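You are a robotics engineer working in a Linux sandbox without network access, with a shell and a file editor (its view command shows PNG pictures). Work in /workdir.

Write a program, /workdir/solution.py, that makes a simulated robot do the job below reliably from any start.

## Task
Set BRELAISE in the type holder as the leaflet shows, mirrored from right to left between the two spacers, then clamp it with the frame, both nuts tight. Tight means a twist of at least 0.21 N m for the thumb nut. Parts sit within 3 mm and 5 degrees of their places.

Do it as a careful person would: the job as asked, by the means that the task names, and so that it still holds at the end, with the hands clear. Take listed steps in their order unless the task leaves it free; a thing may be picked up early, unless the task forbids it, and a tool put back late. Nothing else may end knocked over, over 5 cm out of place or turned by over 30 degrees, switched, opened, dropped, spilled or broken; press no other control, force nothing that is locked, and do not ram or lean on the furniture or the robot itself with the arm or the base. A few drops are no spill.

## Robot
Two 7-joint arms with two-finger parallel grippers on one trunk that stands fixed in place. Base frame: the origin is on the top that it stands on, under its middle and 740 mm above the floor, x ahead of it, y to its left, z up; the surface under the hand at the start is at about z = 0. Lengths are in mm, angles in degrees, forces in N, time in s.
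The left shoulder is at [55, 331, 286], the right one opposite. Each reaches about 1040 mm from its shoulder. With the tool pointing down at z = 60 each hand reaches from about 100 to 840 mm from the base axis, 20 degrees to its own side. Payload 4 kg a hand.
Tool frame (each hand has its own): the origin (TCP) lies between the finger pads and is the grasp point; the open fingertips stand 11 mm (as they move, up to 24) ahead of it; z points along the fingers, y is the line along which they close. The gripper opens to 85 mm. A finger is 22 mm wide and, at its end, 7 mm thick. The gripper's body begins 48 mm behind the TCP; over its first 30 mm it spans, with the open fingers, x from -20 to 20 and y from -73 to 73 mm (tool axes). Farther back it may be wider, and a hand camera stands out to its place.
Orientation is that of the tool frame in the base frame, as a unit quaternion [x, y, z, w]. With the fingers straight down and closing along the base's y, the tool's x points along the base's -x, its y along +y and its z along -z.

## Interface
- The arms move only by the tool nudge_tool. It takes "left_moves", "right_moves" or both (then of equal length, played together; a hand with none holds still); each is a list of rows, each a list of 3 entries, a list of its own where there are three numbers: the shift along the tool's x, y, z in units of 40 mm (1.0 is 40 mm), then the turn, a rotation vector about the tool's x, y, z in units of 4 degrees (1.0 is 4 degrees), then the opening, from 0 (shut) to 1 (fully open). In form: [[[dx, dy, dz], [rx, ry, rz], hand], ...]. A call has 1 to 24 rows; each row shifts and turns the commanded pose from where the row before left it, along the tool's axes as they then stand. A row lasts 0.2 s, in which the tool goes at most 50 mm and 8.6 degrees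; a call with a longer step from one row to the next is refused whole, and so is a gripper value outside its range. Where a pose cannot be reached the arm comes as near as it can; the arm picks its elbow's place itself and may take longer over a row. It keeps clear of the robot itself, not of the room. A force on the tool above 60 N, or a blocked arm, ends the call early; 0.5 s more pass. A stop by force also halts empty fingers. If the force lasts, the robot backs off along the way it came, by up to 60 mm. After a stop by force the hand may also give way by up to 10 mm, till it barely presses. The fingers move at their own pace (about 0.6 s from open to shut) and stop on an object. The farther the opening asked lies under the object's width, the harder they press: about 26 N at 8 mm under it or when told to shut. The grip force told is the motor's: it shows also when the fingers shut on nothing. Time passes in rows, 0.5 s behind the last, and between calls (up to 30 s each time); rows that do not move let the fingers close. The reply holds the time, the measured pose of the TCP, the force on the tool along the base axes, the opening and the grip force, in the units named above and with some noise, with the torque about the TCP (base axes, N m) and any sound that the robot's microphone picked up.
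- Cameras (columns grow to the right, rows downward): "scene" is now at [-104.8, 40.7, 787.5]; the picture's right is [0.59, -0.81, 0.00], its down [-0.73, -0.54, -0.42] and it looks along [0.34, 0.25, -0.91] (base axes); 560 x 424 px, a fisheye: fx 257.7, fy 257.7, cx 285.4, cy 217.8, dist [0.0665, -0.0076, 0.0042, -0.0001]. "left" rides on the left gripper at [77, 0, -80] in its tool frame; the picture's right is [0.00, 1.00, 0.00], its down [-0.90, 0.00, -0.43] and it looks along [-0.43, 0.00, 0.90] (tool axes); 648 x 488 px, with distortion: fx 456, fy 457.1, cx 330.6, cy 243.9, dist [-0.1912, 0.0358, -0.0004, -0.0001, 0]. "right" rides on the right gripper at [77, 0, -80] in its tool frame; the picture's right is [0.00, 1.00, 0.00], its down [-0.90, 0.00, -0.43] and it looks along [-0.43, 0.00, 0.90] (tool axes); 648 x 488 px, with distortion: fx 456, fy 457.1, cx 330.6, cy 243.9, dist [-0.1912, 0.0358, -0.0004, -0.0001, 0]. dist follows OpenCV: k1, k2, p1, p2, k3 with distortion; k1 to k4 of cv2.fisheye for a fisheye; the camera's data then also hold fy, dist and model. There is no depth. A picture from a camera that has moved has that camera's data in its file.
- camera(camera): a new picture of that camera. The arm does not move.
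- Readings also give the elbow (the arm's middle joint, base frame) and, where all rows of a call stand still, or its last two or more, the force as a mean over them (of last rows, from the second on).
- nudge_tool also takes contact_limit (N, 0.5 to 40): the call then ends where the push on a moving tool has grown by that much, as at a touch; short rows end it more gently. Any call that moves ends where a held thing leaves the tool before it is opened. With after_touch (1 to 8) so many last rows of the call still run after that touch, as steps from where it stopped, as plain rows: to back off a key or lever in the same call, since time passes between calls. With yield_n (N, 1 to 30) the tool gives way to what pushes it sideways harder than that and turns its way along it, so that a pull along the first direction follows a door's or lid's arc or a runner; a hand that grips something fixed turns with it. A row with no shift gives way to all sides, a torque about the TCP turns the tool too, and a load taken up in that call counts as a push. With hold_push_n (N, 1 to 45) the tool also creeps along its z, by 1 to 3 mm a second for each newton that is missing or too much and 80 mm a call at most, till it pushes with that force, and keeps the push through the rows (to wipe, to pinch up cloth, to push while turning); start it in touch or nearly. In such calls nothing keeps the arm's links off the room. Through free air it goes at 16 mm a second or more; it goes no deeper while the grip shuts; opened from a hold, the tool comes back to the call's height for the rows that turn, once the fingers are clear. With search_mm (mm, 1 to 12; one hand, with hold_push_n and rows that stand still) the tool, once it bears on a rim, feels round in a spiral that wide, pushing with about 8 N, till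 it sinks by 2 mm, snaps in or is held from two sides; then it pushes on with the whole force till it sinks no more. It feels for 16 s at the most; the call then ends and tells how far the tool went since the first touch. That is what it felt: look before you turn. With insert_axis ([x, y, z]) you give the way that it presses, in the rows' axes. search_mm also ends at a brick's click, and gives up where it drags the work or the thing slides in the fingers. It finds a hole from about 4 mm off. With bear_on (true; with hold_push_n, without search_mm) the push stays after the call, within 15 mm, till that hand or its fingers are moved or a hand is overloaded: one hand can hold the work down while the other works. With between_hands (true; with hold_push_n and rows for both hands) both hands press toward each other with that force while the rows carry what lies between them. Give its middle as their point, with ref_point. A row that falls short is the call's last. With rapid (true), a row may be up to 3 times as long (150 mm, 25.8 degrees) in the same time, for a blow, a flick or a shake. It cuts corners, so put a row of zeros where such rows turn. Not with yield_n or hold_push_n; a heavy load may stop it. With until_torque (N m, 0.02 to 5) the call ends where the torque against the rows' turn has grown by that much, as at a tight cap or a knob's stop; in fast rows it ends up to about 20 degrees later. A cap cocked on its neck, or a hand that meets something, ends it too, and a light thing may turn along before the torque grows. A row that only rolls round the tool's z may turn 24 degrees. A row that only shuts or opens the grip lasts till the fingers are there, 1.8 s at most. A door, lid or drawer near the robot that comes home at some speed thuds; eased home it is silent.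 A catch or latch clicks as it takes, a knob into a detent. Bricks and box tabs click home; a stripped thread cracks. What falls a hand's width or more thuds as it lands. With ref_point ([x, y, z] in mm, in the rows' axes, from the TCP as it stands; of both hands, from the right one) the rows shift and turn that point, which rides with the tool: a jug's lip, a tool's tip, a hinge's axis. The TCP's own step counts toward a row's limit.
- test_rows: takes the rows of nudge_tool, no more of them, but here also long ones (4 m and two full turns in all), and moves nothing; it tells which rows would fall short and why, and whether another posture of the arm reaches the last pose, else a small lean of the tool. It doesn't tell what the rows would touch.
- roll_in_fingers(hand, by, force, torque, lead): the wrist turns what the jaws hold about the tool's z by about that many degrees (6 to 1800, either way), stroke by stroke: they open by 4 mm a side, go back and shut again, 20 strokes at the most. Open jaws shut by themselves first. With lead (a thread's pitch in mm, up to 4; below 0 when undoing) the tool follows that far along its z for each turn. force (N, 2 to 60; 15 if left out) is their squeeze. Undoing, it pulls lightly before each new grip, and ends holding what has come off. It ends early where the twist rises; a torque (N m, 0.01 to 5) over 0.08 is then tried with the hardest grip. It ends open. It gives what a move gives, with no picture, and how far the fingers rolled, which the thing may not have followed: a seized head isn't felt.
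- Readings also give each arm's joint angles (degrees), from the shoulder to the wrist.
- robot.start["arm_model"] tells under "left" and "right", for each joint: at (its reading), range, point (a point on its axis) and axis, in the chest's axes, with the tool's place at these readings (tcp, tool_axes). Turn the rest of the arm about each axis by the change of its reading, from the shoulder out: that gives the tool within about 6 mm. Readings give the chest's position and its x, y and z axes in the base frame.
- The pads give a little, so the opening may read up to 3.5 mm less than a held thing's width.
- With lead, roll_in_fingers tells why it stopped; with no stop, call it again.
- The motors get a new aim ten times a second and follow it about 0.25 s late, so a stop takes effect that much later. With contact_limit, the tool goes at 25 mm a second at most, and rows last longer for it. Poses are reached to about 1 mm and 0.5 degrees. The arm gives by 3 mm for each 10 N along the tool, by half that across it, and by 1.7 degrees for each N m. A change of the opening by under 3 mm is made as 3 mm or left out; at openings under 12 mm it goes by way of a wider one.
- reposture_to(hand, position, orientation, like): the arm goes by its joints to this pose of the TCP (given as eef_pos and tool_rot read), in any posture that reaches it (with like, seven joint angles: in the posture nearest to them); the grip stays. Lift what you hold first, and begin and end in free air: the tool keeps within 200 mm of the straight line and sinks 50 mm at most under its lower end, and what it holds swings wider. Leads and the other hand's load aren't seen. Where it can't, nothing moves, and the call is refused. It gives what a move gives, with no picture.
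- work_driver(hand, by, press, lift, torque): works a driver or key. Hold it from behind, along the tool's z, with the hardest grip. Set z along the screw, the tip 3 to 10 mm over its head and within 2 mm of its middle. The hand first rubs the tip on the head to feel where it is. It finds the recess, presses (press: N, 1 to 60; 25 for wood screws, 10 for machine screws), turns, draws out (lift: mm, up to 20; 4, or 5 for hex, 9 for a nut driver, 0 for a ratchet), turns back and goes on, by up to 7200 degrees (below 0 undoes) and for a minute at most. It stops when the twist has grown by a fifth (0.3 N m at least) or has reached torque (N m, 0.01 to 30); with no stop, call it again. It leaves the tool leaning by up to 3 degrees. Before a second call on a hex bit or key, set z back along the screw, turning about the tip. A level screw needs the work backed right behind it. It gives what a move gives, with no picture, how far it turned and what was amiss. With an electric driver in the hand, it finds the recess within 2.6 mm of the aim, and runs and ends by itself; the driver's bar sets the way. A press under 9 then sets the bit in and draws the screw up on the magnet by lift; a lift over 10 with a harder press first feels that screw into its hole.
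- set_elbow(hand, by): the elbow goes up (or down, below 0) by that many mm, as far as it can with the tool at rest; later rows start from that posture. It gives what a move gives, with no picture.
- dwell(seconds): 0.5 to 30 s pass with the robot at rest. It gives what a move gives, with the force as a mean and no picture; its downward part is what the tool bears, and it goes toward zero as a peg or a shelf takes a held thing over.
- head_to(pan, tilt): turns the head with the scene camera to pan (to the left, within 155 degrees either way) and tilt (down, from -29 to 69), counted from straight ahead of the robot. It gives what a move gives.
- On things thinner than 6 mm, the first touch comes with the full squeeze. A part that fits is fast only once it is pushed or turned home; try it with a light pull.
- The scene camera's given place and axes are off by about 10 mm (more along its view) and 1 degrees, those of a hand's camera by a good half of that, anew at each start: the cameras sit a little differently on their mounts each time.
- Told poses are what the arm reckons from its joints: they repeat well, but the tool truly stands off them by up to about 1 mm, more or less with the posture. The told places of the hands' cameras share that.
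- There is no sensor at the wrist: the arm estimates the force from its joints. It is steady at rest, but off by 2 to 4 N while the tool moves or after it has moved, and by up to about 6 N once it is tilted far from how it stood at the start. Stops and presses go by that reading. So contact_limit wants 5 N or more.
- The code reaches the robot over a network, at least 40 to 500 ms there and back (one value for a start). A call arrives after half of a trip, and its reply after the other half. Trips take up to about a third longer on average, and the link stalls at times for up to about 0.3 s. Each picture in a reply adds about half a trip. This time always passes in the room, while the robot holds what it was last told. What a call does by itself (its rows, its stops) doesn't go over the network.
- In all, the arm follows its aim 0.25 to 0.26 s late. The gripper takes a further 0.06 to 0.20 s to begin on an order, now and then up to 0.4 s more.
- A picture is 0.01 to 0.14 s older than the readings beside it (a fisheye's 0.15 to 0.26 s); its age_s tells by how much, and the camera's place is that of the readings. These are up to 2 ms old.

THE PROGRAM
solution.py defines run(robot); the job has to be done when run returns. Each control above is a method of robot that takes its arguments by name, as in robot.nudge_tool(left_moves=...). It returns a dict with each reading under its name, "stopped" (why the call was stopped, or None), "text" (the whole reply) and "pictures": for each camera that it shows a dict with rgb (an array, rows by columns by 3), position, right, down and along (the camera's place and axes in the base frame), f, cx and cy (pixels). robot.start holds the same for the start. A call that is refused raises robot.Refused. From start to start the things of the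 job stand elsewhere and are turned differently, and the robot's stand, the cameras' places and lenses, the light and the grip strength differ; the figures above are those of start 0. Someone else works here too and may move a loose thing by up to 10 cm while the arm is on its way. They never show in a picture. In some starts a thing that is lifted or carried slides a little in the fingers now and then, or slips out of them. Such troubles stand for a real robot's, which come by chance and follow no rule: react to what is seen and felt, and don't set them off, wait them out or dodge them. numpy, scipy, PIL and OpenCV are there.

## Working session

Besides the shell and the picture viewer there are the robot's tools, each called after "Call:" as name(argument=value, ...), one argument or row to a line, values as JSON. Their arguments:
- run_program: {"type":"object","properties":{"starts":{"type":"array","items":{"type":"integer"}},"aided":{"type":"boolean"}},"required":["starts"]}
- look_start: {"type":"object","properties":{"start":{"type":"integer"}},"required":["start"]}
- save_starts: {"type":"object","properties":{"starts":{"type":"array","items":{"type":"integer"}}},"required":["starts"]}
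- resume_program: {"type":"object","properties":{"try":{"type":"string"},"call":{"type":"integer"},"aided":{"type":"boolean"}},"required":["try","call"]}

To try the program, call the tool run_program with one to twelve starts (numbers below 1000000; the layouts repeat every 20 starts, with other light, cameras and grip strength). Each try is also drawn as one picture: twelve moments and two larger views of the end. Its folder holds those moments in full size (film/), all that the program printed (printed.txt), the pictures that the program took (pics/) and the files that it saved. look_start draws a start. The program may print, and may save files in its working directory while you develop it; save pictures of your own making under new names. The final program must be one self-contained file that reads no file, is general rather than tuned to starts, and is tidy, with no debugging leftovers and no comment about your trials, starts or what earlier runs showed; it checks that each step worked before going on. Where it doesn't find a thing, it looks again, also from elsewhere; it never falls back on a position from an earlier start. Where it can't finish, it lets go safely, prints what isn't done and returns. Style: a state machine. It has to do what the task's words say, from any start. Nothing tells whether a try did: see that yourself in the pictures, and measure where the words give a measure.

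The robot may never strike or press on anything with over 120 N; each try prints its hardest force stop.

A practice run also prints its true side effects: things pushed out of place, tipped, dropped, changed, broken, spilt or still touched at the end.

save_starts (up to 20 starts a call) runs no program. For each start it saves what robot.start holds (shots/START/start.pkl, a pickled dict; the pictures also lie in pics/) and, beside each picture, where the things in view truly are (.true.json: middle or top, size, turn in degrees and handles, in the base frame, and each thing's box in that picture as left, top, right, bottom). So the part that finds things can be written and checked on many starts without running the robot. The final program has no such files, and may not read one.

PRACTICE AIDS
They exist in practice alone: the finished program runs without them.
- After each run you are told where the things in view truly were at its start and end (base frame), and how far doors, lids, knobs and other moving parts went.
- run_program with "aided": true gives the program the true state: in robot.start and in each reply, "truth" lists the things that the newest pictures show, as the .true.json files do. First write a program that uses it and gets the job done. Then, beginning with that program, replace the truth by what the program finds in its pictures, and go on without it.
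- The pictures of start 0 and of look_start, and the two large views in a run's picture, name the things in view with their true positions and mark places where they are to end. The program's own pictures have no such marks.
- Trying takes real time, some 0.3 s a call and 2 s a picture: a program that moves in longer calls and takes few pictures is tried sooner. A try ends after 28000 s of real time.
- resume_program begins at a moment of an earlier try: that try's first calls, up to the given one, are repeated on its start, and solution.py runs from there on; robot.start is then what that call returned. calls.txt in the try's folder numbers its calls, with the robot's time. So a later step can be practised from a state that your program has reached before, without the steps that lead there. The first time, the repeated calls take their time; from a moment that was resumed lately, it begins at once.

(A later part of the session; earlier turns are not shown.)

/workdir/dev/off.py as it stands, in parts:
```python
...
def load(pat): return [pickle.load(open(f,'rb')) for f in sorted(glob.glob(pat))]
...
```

```bash
cd /workdir; cat dev/p7_plan.py
```

```text
# ---------------------------------------------------------------------------------------------
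# Planning: how to take a part, and where to put it
# ---------------------------------------------------------------------------------------------

HOVER = 55.0            # the hand looks from this far back before it takes a part
CARRY_HEIGHT = 56.0     # of a carried part's underside
STEEPEST_TILT = 63
STEEPEST_ROLL = 0.62    # the slope of the line along which the fingers close
ROLL_SWEEP = 150        # the hand turns a nut in strokes of about this many degrees
PAD_OUTLINE = np.array([(side * (5.95 + 5.05 * np.sin(a)), 0, 5.05 * np.cos(a) - 5.05)
                        for side in (-1, 1) for a in np.linspace(0, np.pi / 2, 6)]
                       + [(side * 11, 0, -back) for side in (-1, 1) for back in range(7, 37)])


@dataclass(frozen=True, eq=False)
class Grasp:
    tool: np.ndarray    # the tool's pose on the part
    width: float
    cost: float


@dataclass
class Move:
    arm: Arm
    part: Thing
    grasp: Grasp
    opening: float
    mounts: bool        # the part goes straight to its place on the holder
    cost: float

    def tool(self):
        return self.part.pose @ self.grasp.tool


def tip_grasp(tip, width, cost):
    """A grasp from the pose of the point between the fingertips."""
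    return Grasp(tip @ shift(z=-fingertip(width)), width, cost)


def tilt_of(tools):
    return np.degrees(np.arccos(np.clip(-tools[..., 2, 2], -1, 1)))


@lru_cache(None)
def mounting_grasps(shape):
    """Grasps with which a part can be put in its place on the holder."""
    if shape is NUT:
        return [tip_grasp(flat(0, 0, 6.5, 0) @ DOWN, 2 * NUT_RADIUS, 0)]
    grasps = []
    for side, tilt in product((0, 180), (0, -8, 8, -16, 16, -24, 24, -32, 32)):
        lean = turn(Z, side) @ turn(Y, tilt) @ DOWN
        pad = apply(lean, PAD_OUTLINE)
        if shape is FRAME:
            for offset, depth in product((20, 32, 44), (4, 1, -1.3)):
                tip = turn(Z, side) @ shift(-offset, 0, -depth - pad[:, 2].min()) @ turn(Y, tilt) @ DOWN
                grasps.append(tip_grasp(tip, 50, 0.4 * offset + 3 * (4 - depth)))
        elif abs(tilt) < 25:
            rise = SHOULDER + 2.2 - pad[:, 2].min()
            flush = shape.width / 2 - 1.2 - pad[pad[:, 2] + rise < FACE + 2, 0].max()
            grasps.append(tip_grasp(shift(flush, 0, rise) @ lean, HEAD, 2 * abs(tilt)))
    return grasps


@lru_cache(None)
def relay_grasps(shape):
    """Grasps with which a part can be lifted, however it lies."""
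    if shape is NUT:
        return [tip_grasp(flat(0, 0, 10, spin) @ turn(Y, tilt) @ DOWN @ shift(offset, 0, depth), 2 * NUT_RADIUS,
                          24 - 4 * depth + abs(offset))
                for spin, tilt, offset, depth
                in product(range(0, 360, 15), range(-180, 180, 10), (0, -5, 5), (6, 4, 2))]
    if shape is FRAME:
        holds = [(0, 50, 0), (25 - FRAME_BAR / 2, FRAME_BAR, 25), (FRAME_BAR / 2 - 25, FRAME_BAR, 25)]
        return [tip_grasp(turn(Z, side) @ shift(x, y, 3) @ turn(Y, tilt) @ DOWN @ shift(z=depth), width,
                          extra + 0.01 * x ** 2 + 12 - 4 * depth)
                for (y, width, extra), side, x, tilt, depth
                in product(holds, (0, 180), range(-60, 61, 15), range(-40, 41, 10), (1.8, 0, -1.2))]
    grasps = []
    cells = np.array(list(product(np.arange(-15.5, 16), [0], np.arange(-15.5, 16))))
    for across in (np.eye(4), turn(Z, 90), turn(X, 90)):
        axes = shift(*shape.middle) @ across
        low, high = np.full(len(cells), np.inf), np.full(len(cells), -np.inf)
        for box in shape.boxes:
            corners = apply(inv(axes), corners_of([box]))
            inside = ((cells > corners.min(0)) & (cells < corners.max(0)))[:, ::2].all(1)
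            low[inside] = np.minimum(low[inside], corners[:, 1].min())
            high[inside] = np.maximum(high[inside], corners[:, 1].max())
        face, low, high = cells[high > low], low[high > low], high[high > low]
        for angle, offset, depth in product(range(0, 360, 9), (0, -3.5, 3.5, -7, 7), np.arange(-11, 10, 2)):
            tip = turn(Y, angle) @ shift(offset, 0, depth)
            x, _, z = apply(inv(tip), face).T
            outside = np.hypot(np.maximum(np.abs(x) - 5.95, 0), np.maximum(z + 5.05, 0)) - 5.05
            if not (outside < 0).any():
                continue
            least, most = low[outside < 2.5].min(), high[outside < 2.5].max()
            area = min(((outside < 0) & (low == least)).sum(), ((outside < 0) & (high == most)).sum())
            if area >= 25:
                tip = axes @ shift(y=(least + most) / 2) @ tip
                grasps += [tip_grasp(tip @ turn(Z, side), most - least, 2200 / area + abs(offset)) for side in (0, 180)]
    return grasps


def alike_poses(shape):
    """The turns under which a part looks the same, as far as they give different grasps."""
    return turn(Z, np.arange(0, 360, max(shape.period, 15)))


def rests_for(part):
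    """The rests in which to set a part down, the most useful first."""
    if part.upright() or part.shape is FRAME:
        return [np.eye(4)]
    if part.shape is NUT:
        return NUT_RESTS
    lying = sorted([*turn(X, [END_LEAN, -END_LEAN, 180]), *turn(Y, [90, -90])],
                   key=lambda rest: norm(rest[2, :3] - part.pose[2, :3]))
    return [np.eye(4)] + (lying[1:] if lying[0][2, 2] < -0.9 else []) + lying[:1]


def workable(tools, boxes=None, capsules=()):
    """Whether the hand can work at these poses, with its body, camera and wrist clear of the table and obstacles."""
    spheres = np.vstack([hand_spheres(50.0), [(0, 0, -back, 44, 8) for back in (170, 220)]])
    spheres = spheres[spheres[:, 3] > 9.5]
    points = apply(tools, spheres[:, :3])
    free = points[..., 2]
    if boxes:
        free = np.minimum(free, boxes.distance(points.reshape(-1, 3), 60).reshape(free.shape))
    for a, b, radius in capsules:
        free = np.minimum(free, to_segment(points, a, b) - radius)
    return ((free - spheres[:, 3] - spheres[:, 4]).min(-1) > 1) & (tilt_of(tools) <= STEEPEST_TILT)


def pad_heights(where, grasps):
    """The tool poses of grasps on a part at this pose, and the heights of their pads' lowest points."""
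    tools, widths = where @ [grasp.tool for grasp in grasps], np.array([grasp.width for grasp in grasps])
    return tools, apply(tools, PAD_OUTLINE[:12])[..., 2].min(-1) + fingertip(widths) * tools[..., 2, 2]


def landings(shape, rest, grasps, most_drop):
    """For each grasp a cost, and the part's pose above the origin from which it sinks into this rest.

    A part that is let go leaning a little rights itself, which spares the hand some of its tilt.
    """
    leans = [(rest, 0)]
    if shape is NUT:
        leans = [(turn(Y, lean) @ rest @ turn(Z, spin), 1.1 * lean)
                 for lean in ((0, 12, 24) if rest[2, 2] > 0.99 else (0,)) for spin in range(0, 360, 15)]
    elif rest[2, 2] > 0.99 and shape is not FRAME:
        leans += [(turn(X, 10 * k), 10 * abs(k)) for k in (-3, -2, -1, 1, 2, 3)]
        leans += [(turn(Y, 7 * k), 8 * abs(k)) for k in (-2, -1, 1, 2)]
    poses = np.array([shape.lying(lean) for lean, _ in leans])
    tools, heights = pad_heights(poses[:, None], grasps)
    drops = np.maximum(1.1 - heights, 0)
    cost = tilt_of(tools) * (0.6 + 0.008 * tilt_of(tools)) + 6 * drops + [[extra] for _, extra in leans]
    cost[~workable(tools) | (np.abs(tools[..., 2, 1]) > 0.2) | (drops > most_drop)] = np.inf
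    poses = poses[cost.argmin(0)]
    poses[:, 2, 3] += drops[cost.argmin(0), range(len(grasps))]
    return cost.min(0), poses


def takings(part, rest):
    """(cost, grasp) for the grasps that fit a part as it lies and can set it down in this rest, the best first."""
    grasps = relay_grasps(part.shape)
    tools, heights = pad_heights(part.pose, grasps)
    usable = np.flatnonzero(workable(tools) & (heights > 1.1) & (np.abs(tools[:, 2, 1]) < STEEPEST_ROLL))
    if not len(usable):
        return []
    cost = landings(part.shape, rest, [grasps[k] for k in usable], 3.5)[0]
    cost += 6 * np.maximum(3 - heights[usable], 0) + 0.008 * tilt_of(tools[usable]) ** 2
    return sorted(((c + grasps[k].cost, grasps[k]) for c, k in zip(cost, usable) if c < np.inf), key=first_of)


@lru_cache(None)
def finger_points(opening):
    """Some points of the fingers and their knuckles, for a first test of a grasp."""
    rows = ((1, 1, 6), (5, 1, 6), (1, 5, 10), (6, 12, 10), (8, 44, 19))
    return np.array([(x, side * (opening / 2 + out), fingertip(opening) - back)
                     for side in (-1, 1) for out, back, wide in rows for x in (-wide, 0, wide)])


def load_spheres(shape, in_hand, margin=3.0):
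    points = np.vstack([shape.corners, shape.edges[::3, :3]])
    return np.c_[apply(in_hand, points), np.tile([0.0, margin], (len(points), 1))]


def raised(tool, part):
    """The tool, lifted so that a part that it holds at this pose is at the height for carrying."""
    return shift(z=max(CARRY_HEIGHT - part.corners()[:, 2].min(), 22)) @ tool


def strain(angles):
    """A cost for postures near the ends of the joints' ranges."""
    near = np.maximum(np.abs(angles) - (JOINT_LIMITS - [20, 15, 20, 8, 30, 12, 25]), 0).sum(-1)
    return near + np.maximum(STRAIGHTEST_ELBOW + 12 - angles[..., 3], 0) + np.maximum(25 - np.abs(angles[..., 5]), 0)


class Planner:
    """Chooses arm, grasp and place from what the bench knows."""

    def __init__(self, bench, arms):
        self.bench, self.arms = bench, arms
        self.failed = []    # (arm, tool pose) of tries that went wrong
        self.daring = 0     # grows while no grasp is found

    @staticmethod
    def strokes(tools):
        """At the part, backed off along the fingers, and lifted."""
        return np.stack([tools, tools @ shift(z=-HOVER), shift(z=HOVER) @ tools], -3)

    def obstacles(self, part):
        """What the fingers have to keep clear of when they take a part; they may graze it as a last resort."""
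        return Boxes([box for thing in self.bench.things([part])
                      for box in thing.boxes(thing.doubt / 2 ** self.daring - 0.4 * min(self.daring, 4))])

    def effort(self, arm, tools):
        """A cost for working at these poses; infinite where the arm can't."""
        fits, angles = arm.reaches(self.strokes(tools))
        cost = 0.6 * tilt_of(tools) + strain(angles)
        for other, tool in self.failed:
            if other is arm:
                near = norm(tools[..., :3, 3] - tool[:3, 3], axis=-1) < 15
                cost = cost + 40 * (near & (norm(tools[..., :3, :3] - tool[:3, :3], axis=(-1, -2)) < 0.4))
        level = np.abs(tools[..., 2, 1]) < STEEPEST_ROLL
        return np.where(fits & level & (tilt_of(tools) <= STEEPEST_TILT), cost, np.inf)

    def clearance(self, arm, tool, width, opening, boxes):
        """The least room of the open hand on its way to a pose, and of the closed hand there."""
        stroke = np.array([tool @ shift(z=-back) for back in (0, 5, 12, 22, 36, HOVER)] + [shift(z=HOVER) @ tool])
        angles = arm.inverse(stroke, arm.inverse(tool)[0])[0]
        room = arm.room(angles[:1], boxes, width - 2)
        return min(room, arm.room(angles, boxes, opening)) if room > 0 else room

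    def opening_for(self, arm, tool, width, boxes, narrow):
        for spare in (6, 4) if narrow else (13, 9):
            if self.clearance(arm, tool, width, width + spare, boxes) > (0.05 if narrow else 0.7):
                return width + spare
        return None

    def mounting_effort(self, arm, grasp, place):
        """A cost for mounting a part held like this; infinite if it can't be done."""
        boxes = self.bench.boxes(but=[self.bench.holder], extra=[Thing(HOLDER, self.bench.holder.pose)])
        if place.shape is NUT:
            return self.rolling(arm, place.pose, grasp, boxes)[0]
        tool = place.pose @ grasp.tool
        cost = self.effort(arm, tool)
        if np.isfinite(cost) and self.clearance(arm, shift(-0.5 * place.pose[0, 0], -0.5 * place.pose[1, 0]) @ tool,
                                                grasp.width + 1, grasp.width + 8, boxes) > 0:
            return cost
        return np.inf

    def rolling(self, arm, stud, grasp, boxes):
        """The cost of turning a nut with this arm, and the hand's best pose at the start of a stroke."""
        tools = stud @ turn(Z, range(0, 360, 15)) @ grasp.tool
        cost = self.effort(arm, tools)
        angles = arm.inverse(tools)[0]
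        free = np.array([np.isfinite(c) and arm.room(a, boxes, grasp.width + 9) > 0 for c, a in zip(cost, angles)])
        swept = np.all([np.roll(free, k) for k in range(ROLL_SWEEP // 15 + 1)], 0)
        cost = np.where(swept, cost + 0.2 * np.abs(angles[:, 6] + ROLL_SWEEP / 2), np.inf)
        return cost.min(), tools[cost.argmin()]

    def roller(self, seat, busy):
        """The arm that best turns a nut on its stud, and its pose at the start of a stroke."""
        boxes = Boxes([box for thing in self.bench.things() for box in thing.boxes()
                       if thing.shape is not NUT])
        options = [(*self.rolling(arm, seat, mounting_grasps(NUT)[0], boxes), arm) for arm in self.arms]
        cost, tool, arm = min(options, key=lambda option: option[0] + 60 * (option[2] is not busy))
        if not np.isfinite(cost):
            raise Trouble("no hand can turn the nut")
        return arm, tool

    def mountings(self, place):
        """(cost, arm, grasp) for each way in which the part can be mounted."""
        ways = [(self.mounting_effort(arm, grasp, place) + grasp.cost, arm, grasp)
                for arm in self.arms for grasp in mounting_grasps(place.shape)]
        return [way for way in ways if np.isfinite(way[0])]

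    def direct(self, part, ways, busy):
        """Options (cost, arm, grasp, pose of the part) that take it straight to its place, the best first."""
        options, poses = [], part.pose @ alike_poses(part.shape)
        for cost, arm, grasp in ways if part.upright() else ():
            efforts = self.effort(arm, poses @ grasp.tool) + cost + 30 * (arm is not busy)
            options += [(effort, arm, grasp, where) for effort, where in zip(efforts, poses) if np.isfinite(effort)]
        return sorted(options, key=first_of)

    def best_move(self, parts, place, busy):
        """The next move toward filling a place with one of these parts; with no place, toward clearing them away.

        Where they are hemmed in, a neighbour that the job needs anyway is moved first.
        """
        ways = self.mountings(place) if place else []
        if place and not ways:
            raise Trouble(f"no hand can bring the {name_of(place.shape)} to its place")
        moves = [self.move(part, ways if place and part.shape is place.shape else [], busy) for part in parts]
        if not any(moves):
            moves = [self.move(other, [], busy) for other in self.bench.beside(parts[0]) if other.shape in STEPS]
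        return min(filter(None, moves), key=lambda move: move.cost, default=None)

    def move(self, part, ways, busy):
        """The next move for a part: to its place if one grasp will do, else to a clear spot."""
        boxes = self.obstacles(part)
        direct = self.direct(part, ways, busy)
        for narrow in (False, True):
            for cost, arm, grasp, where in direct:
                opening = self.opening_for(arm, where @ grasp.tool, grasp.width, boxes, narrow)
                if opening:
                    return Move(arm, Thing(part.shape, where), grasp, opening, True, cost + 200 * narrow)
            for rest in rests_for(part):
                for cost, arm, grasp in self.relays(part, rest, boxes, busy):
                    opening = self.opening_for(arm, part.pose @ grasp.tool, grasp.width, boxes, narrow)
                    if opening and self.stage(arm, part, grasp, ways, [rest]):
                        return Move(arm, part, grasp, opening, False, cost + 100 + 200 * narrow)
        return None

    def relays(self, part, rest, boxes, busy):
        """Options (cost, arm, grasp) that take a part and can set it down in this rest, the best first."""
        ways = [(cost, grasp) for cost, grasp in takings(part, rest)
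                if boxes.distance(apply(part.pose @ grasp.tool, finger_points(grasp.width + 4)), 5).min() > 0]
        options = []
        for arm in self.arms if ways else ():
            tools = part.pose @ [grasp.tool for _, grasp in ways]
            efforts = np.where(workable(tools, boxes, arm.body()), self.effort(arm, tools), np.inf)
            options += sorted(((effort + cost + 30 * (arm is not busy), arm, grasp)
                               for effort, (cost, grasp) in zip(efforts, ways)
                               if effort < np.inf), key=first_of)[:200 * 2 ** min(self.daring, 3)]
        return sorted(options, key=first_of)

    def onward(self, shape, poses, ways, boxes):
        """For each of these poses of one rest on the bare table, a cost for taking the part on from there."""
        part, costs = Thing(shape, poses[0]), [np.full(len(poses), 250.0)]
        if part.upright():
            for cost, arm, grasp in sorted(ways, key=first_of)[:6]:
                costs.append(cost + self.effort(arm, poses[:, None] @ alike_poses(shape) @ grasp.tool).min(1))
        else:
            for cost, grasp in next(filter(None, (takings(part, rest) for rest in rests_for(part))), [])[:8]:
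                efforts = np.min([self.effort(arm, poses @ grasp.tool) for arm in self.arms], 0)
                costs.append(np.where(workable(poses @ grasp.tool, boxes), cost / 4 + efforts, np.inf))
        return np.min(costs, 0)

    def stage(self, arm, part, grasp, ways, rests):
        """For a part held with this grasp: where to let it go, and the part as it will then lie. Else None."""
        shape, boxes = part.shape, self.bench.boxes(but=[part])
        spots = self.bench.spots(75, [part.middle(), self.bench.holder.middle()], [part])[:14]
        here = arm.inverse(part.pose @ grasp.tool)[0]
        for rest in rests if spots else ():
            (awkward,), (landing,) = landings(shape, rest, [grasp], 9 if shape is FRAME else 5)
            if awkward == np.inf:
                continue
            places = np.array([flat(x, y, 0, yaw) for x, y, _ in spots for yaw in range(0, 360, 15)])
            tools, settled = places @ landing @ grasp.tool, places @ shape.lying(rest)
            angles = arm.inverse(tools)[0]
            cost = self.effort(arm, tools) + 0.08 * np.abs(angles - here).sum(1) + 40 * (angles[:, 5] * here[5] < 0)
            cost += np.repeat([1.5 * rank + 0.4 * self.bench.risk(spot) for rank, spot in enumerate(spots)], 24)
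            cost += self.onward(shape, settled, ways, boxes)
            for k in np.argsort(cost)[:np.isfinite(cost).sum()]:
                body = apply(settled[k], load_spheres(shape, np.eye(4))[:, :3])
                if (boxes.distance(body).min() > 15 and all(self.bench.on_table(point, 30) for point in body[:32])
                        and self.clearance(arm, tools[k], grasp.width, grasp.width + 12, boxes) > 0):
                    return places[k] @ landing, Thing(shape, settled[k])
        return None
```

```bash
cd /workdir; ls runs/029_start212 | head; cat dev/dbg.py | head -80; ls -d runs/*/log.txt | sed 's/_start.*//' | sort | uniq -c; for p in 527 534 544 547 549; do python -c "
import json,sys
d=json.load(open('runs/028_start212/pics/${p}_right.json')); print('$p',{k:d[k] for k in d if k in('position','along','right')})"; done
```

```text
calls.txt
film
film.png
pics
printed.txt
solution.py
import pickle as _pk, time as _tm
_LOG=open('log.txt','w'); _T0=_tm.time()
np.set_printoptions(suppress=True,linewidth=200,precision=2)
def P(*a): print('%4d'%(_tm.time()-_T0),*a,file=_LOG,flush=True)
_call=Link.call
_N=[0]
def _dcall(self,control,**k):
    _N[0]+=1
    try: r=_call(self,control,**k)
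    except Exception as e:
        P('#%d'%_N[0],control,'REFUSED',e); raise
    if control=='camera':
        p=dict(r['pictures'][k['camera']]); p['truth']=r.get('truth'); p['reading']={a:b for a,b in self.reading.items() if a not in ('pictures','text','truth','arm_model')}
        p['rgb']=cv2.imencode('.png',np.ascontiguousarray(p['rgb']))[1]
        p['extra']=_EXTRA()
        _pk.dump(p,open('p%04d_%s.pkl'%(_N[0],k['camera']),'wb')); P('#%d'%_N[0],'camera',k['camera'])
    elif 'clock' in r:
        h=k.get('hand') or ('left' if 'left_moves' in k else 'right')
        ex=[l for l in r['text'].split('\n') if not l.startswith(('stops so far','left_','right_','chest','head','clock','right joints','left joints'))]
        P('#%d'%_N[0],'t%.0f'%r['clock'],control.split('_')[0],h[0],len(k.get(h+'_moves',[])),{a:b for a,b in k.items() if a not in ('hand','position','orientation','like',h+'_moves')} or '',r[h+'_eef_pos'],'F',r[h+'_ft_force'],'w',r[h+'_gripper_width'],'J',[int(v) for v in r[h+'_joint angles']],('STOP '+str(r['stopped'])) if r['stopped'] else '',ex or '')
    return r
Link.call=_dcall
def _EXTRA(): return None
      1 runs/005
      1 runs/006
      1 runs/007
      2 runs/008
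      9 runs/009
      9 runs/010
      1 runs/012
      1 runs/014
      4 runs/015
      8 runs/016
     10 runs/017
     10 runs/018
      1 runs/019
      6 runs/020
     12 runs/021
     12 runs/022
     12 runs/023
     12 runs/024
     12 runs/025
     12 runs/026
527 {'position': [228.4, 86.7, 196.9], 'right': [0.7832, 0.6218, -0.0004], 'along': [0.2691, -0.3396, -0.9012]}
534 {'position': [227.9, 86.1, 197.3], 'right': [0.782, 0.6233, 0.002], 'along': [0.2699, -0.3357, -0.9024]}
544 {'position': [228.4, 86.2, 196.7], 'right': [0.7842, 0.6205, -0.0001], 'along': [0.2656, -0.336, -0.9036]}
547 {'position': [228.5, 86.2, 197.7], 'right': [0.7843, 0.6204, 0.0001], 'along': [0.2658, -0.3359, -0.9036]}
549 {'position': [246.2, 145.6, 321.6], 'right': [0.8552, 0.5116, -0.0823], 'along': [0.0039, -0.1654, -0.9862]}
```

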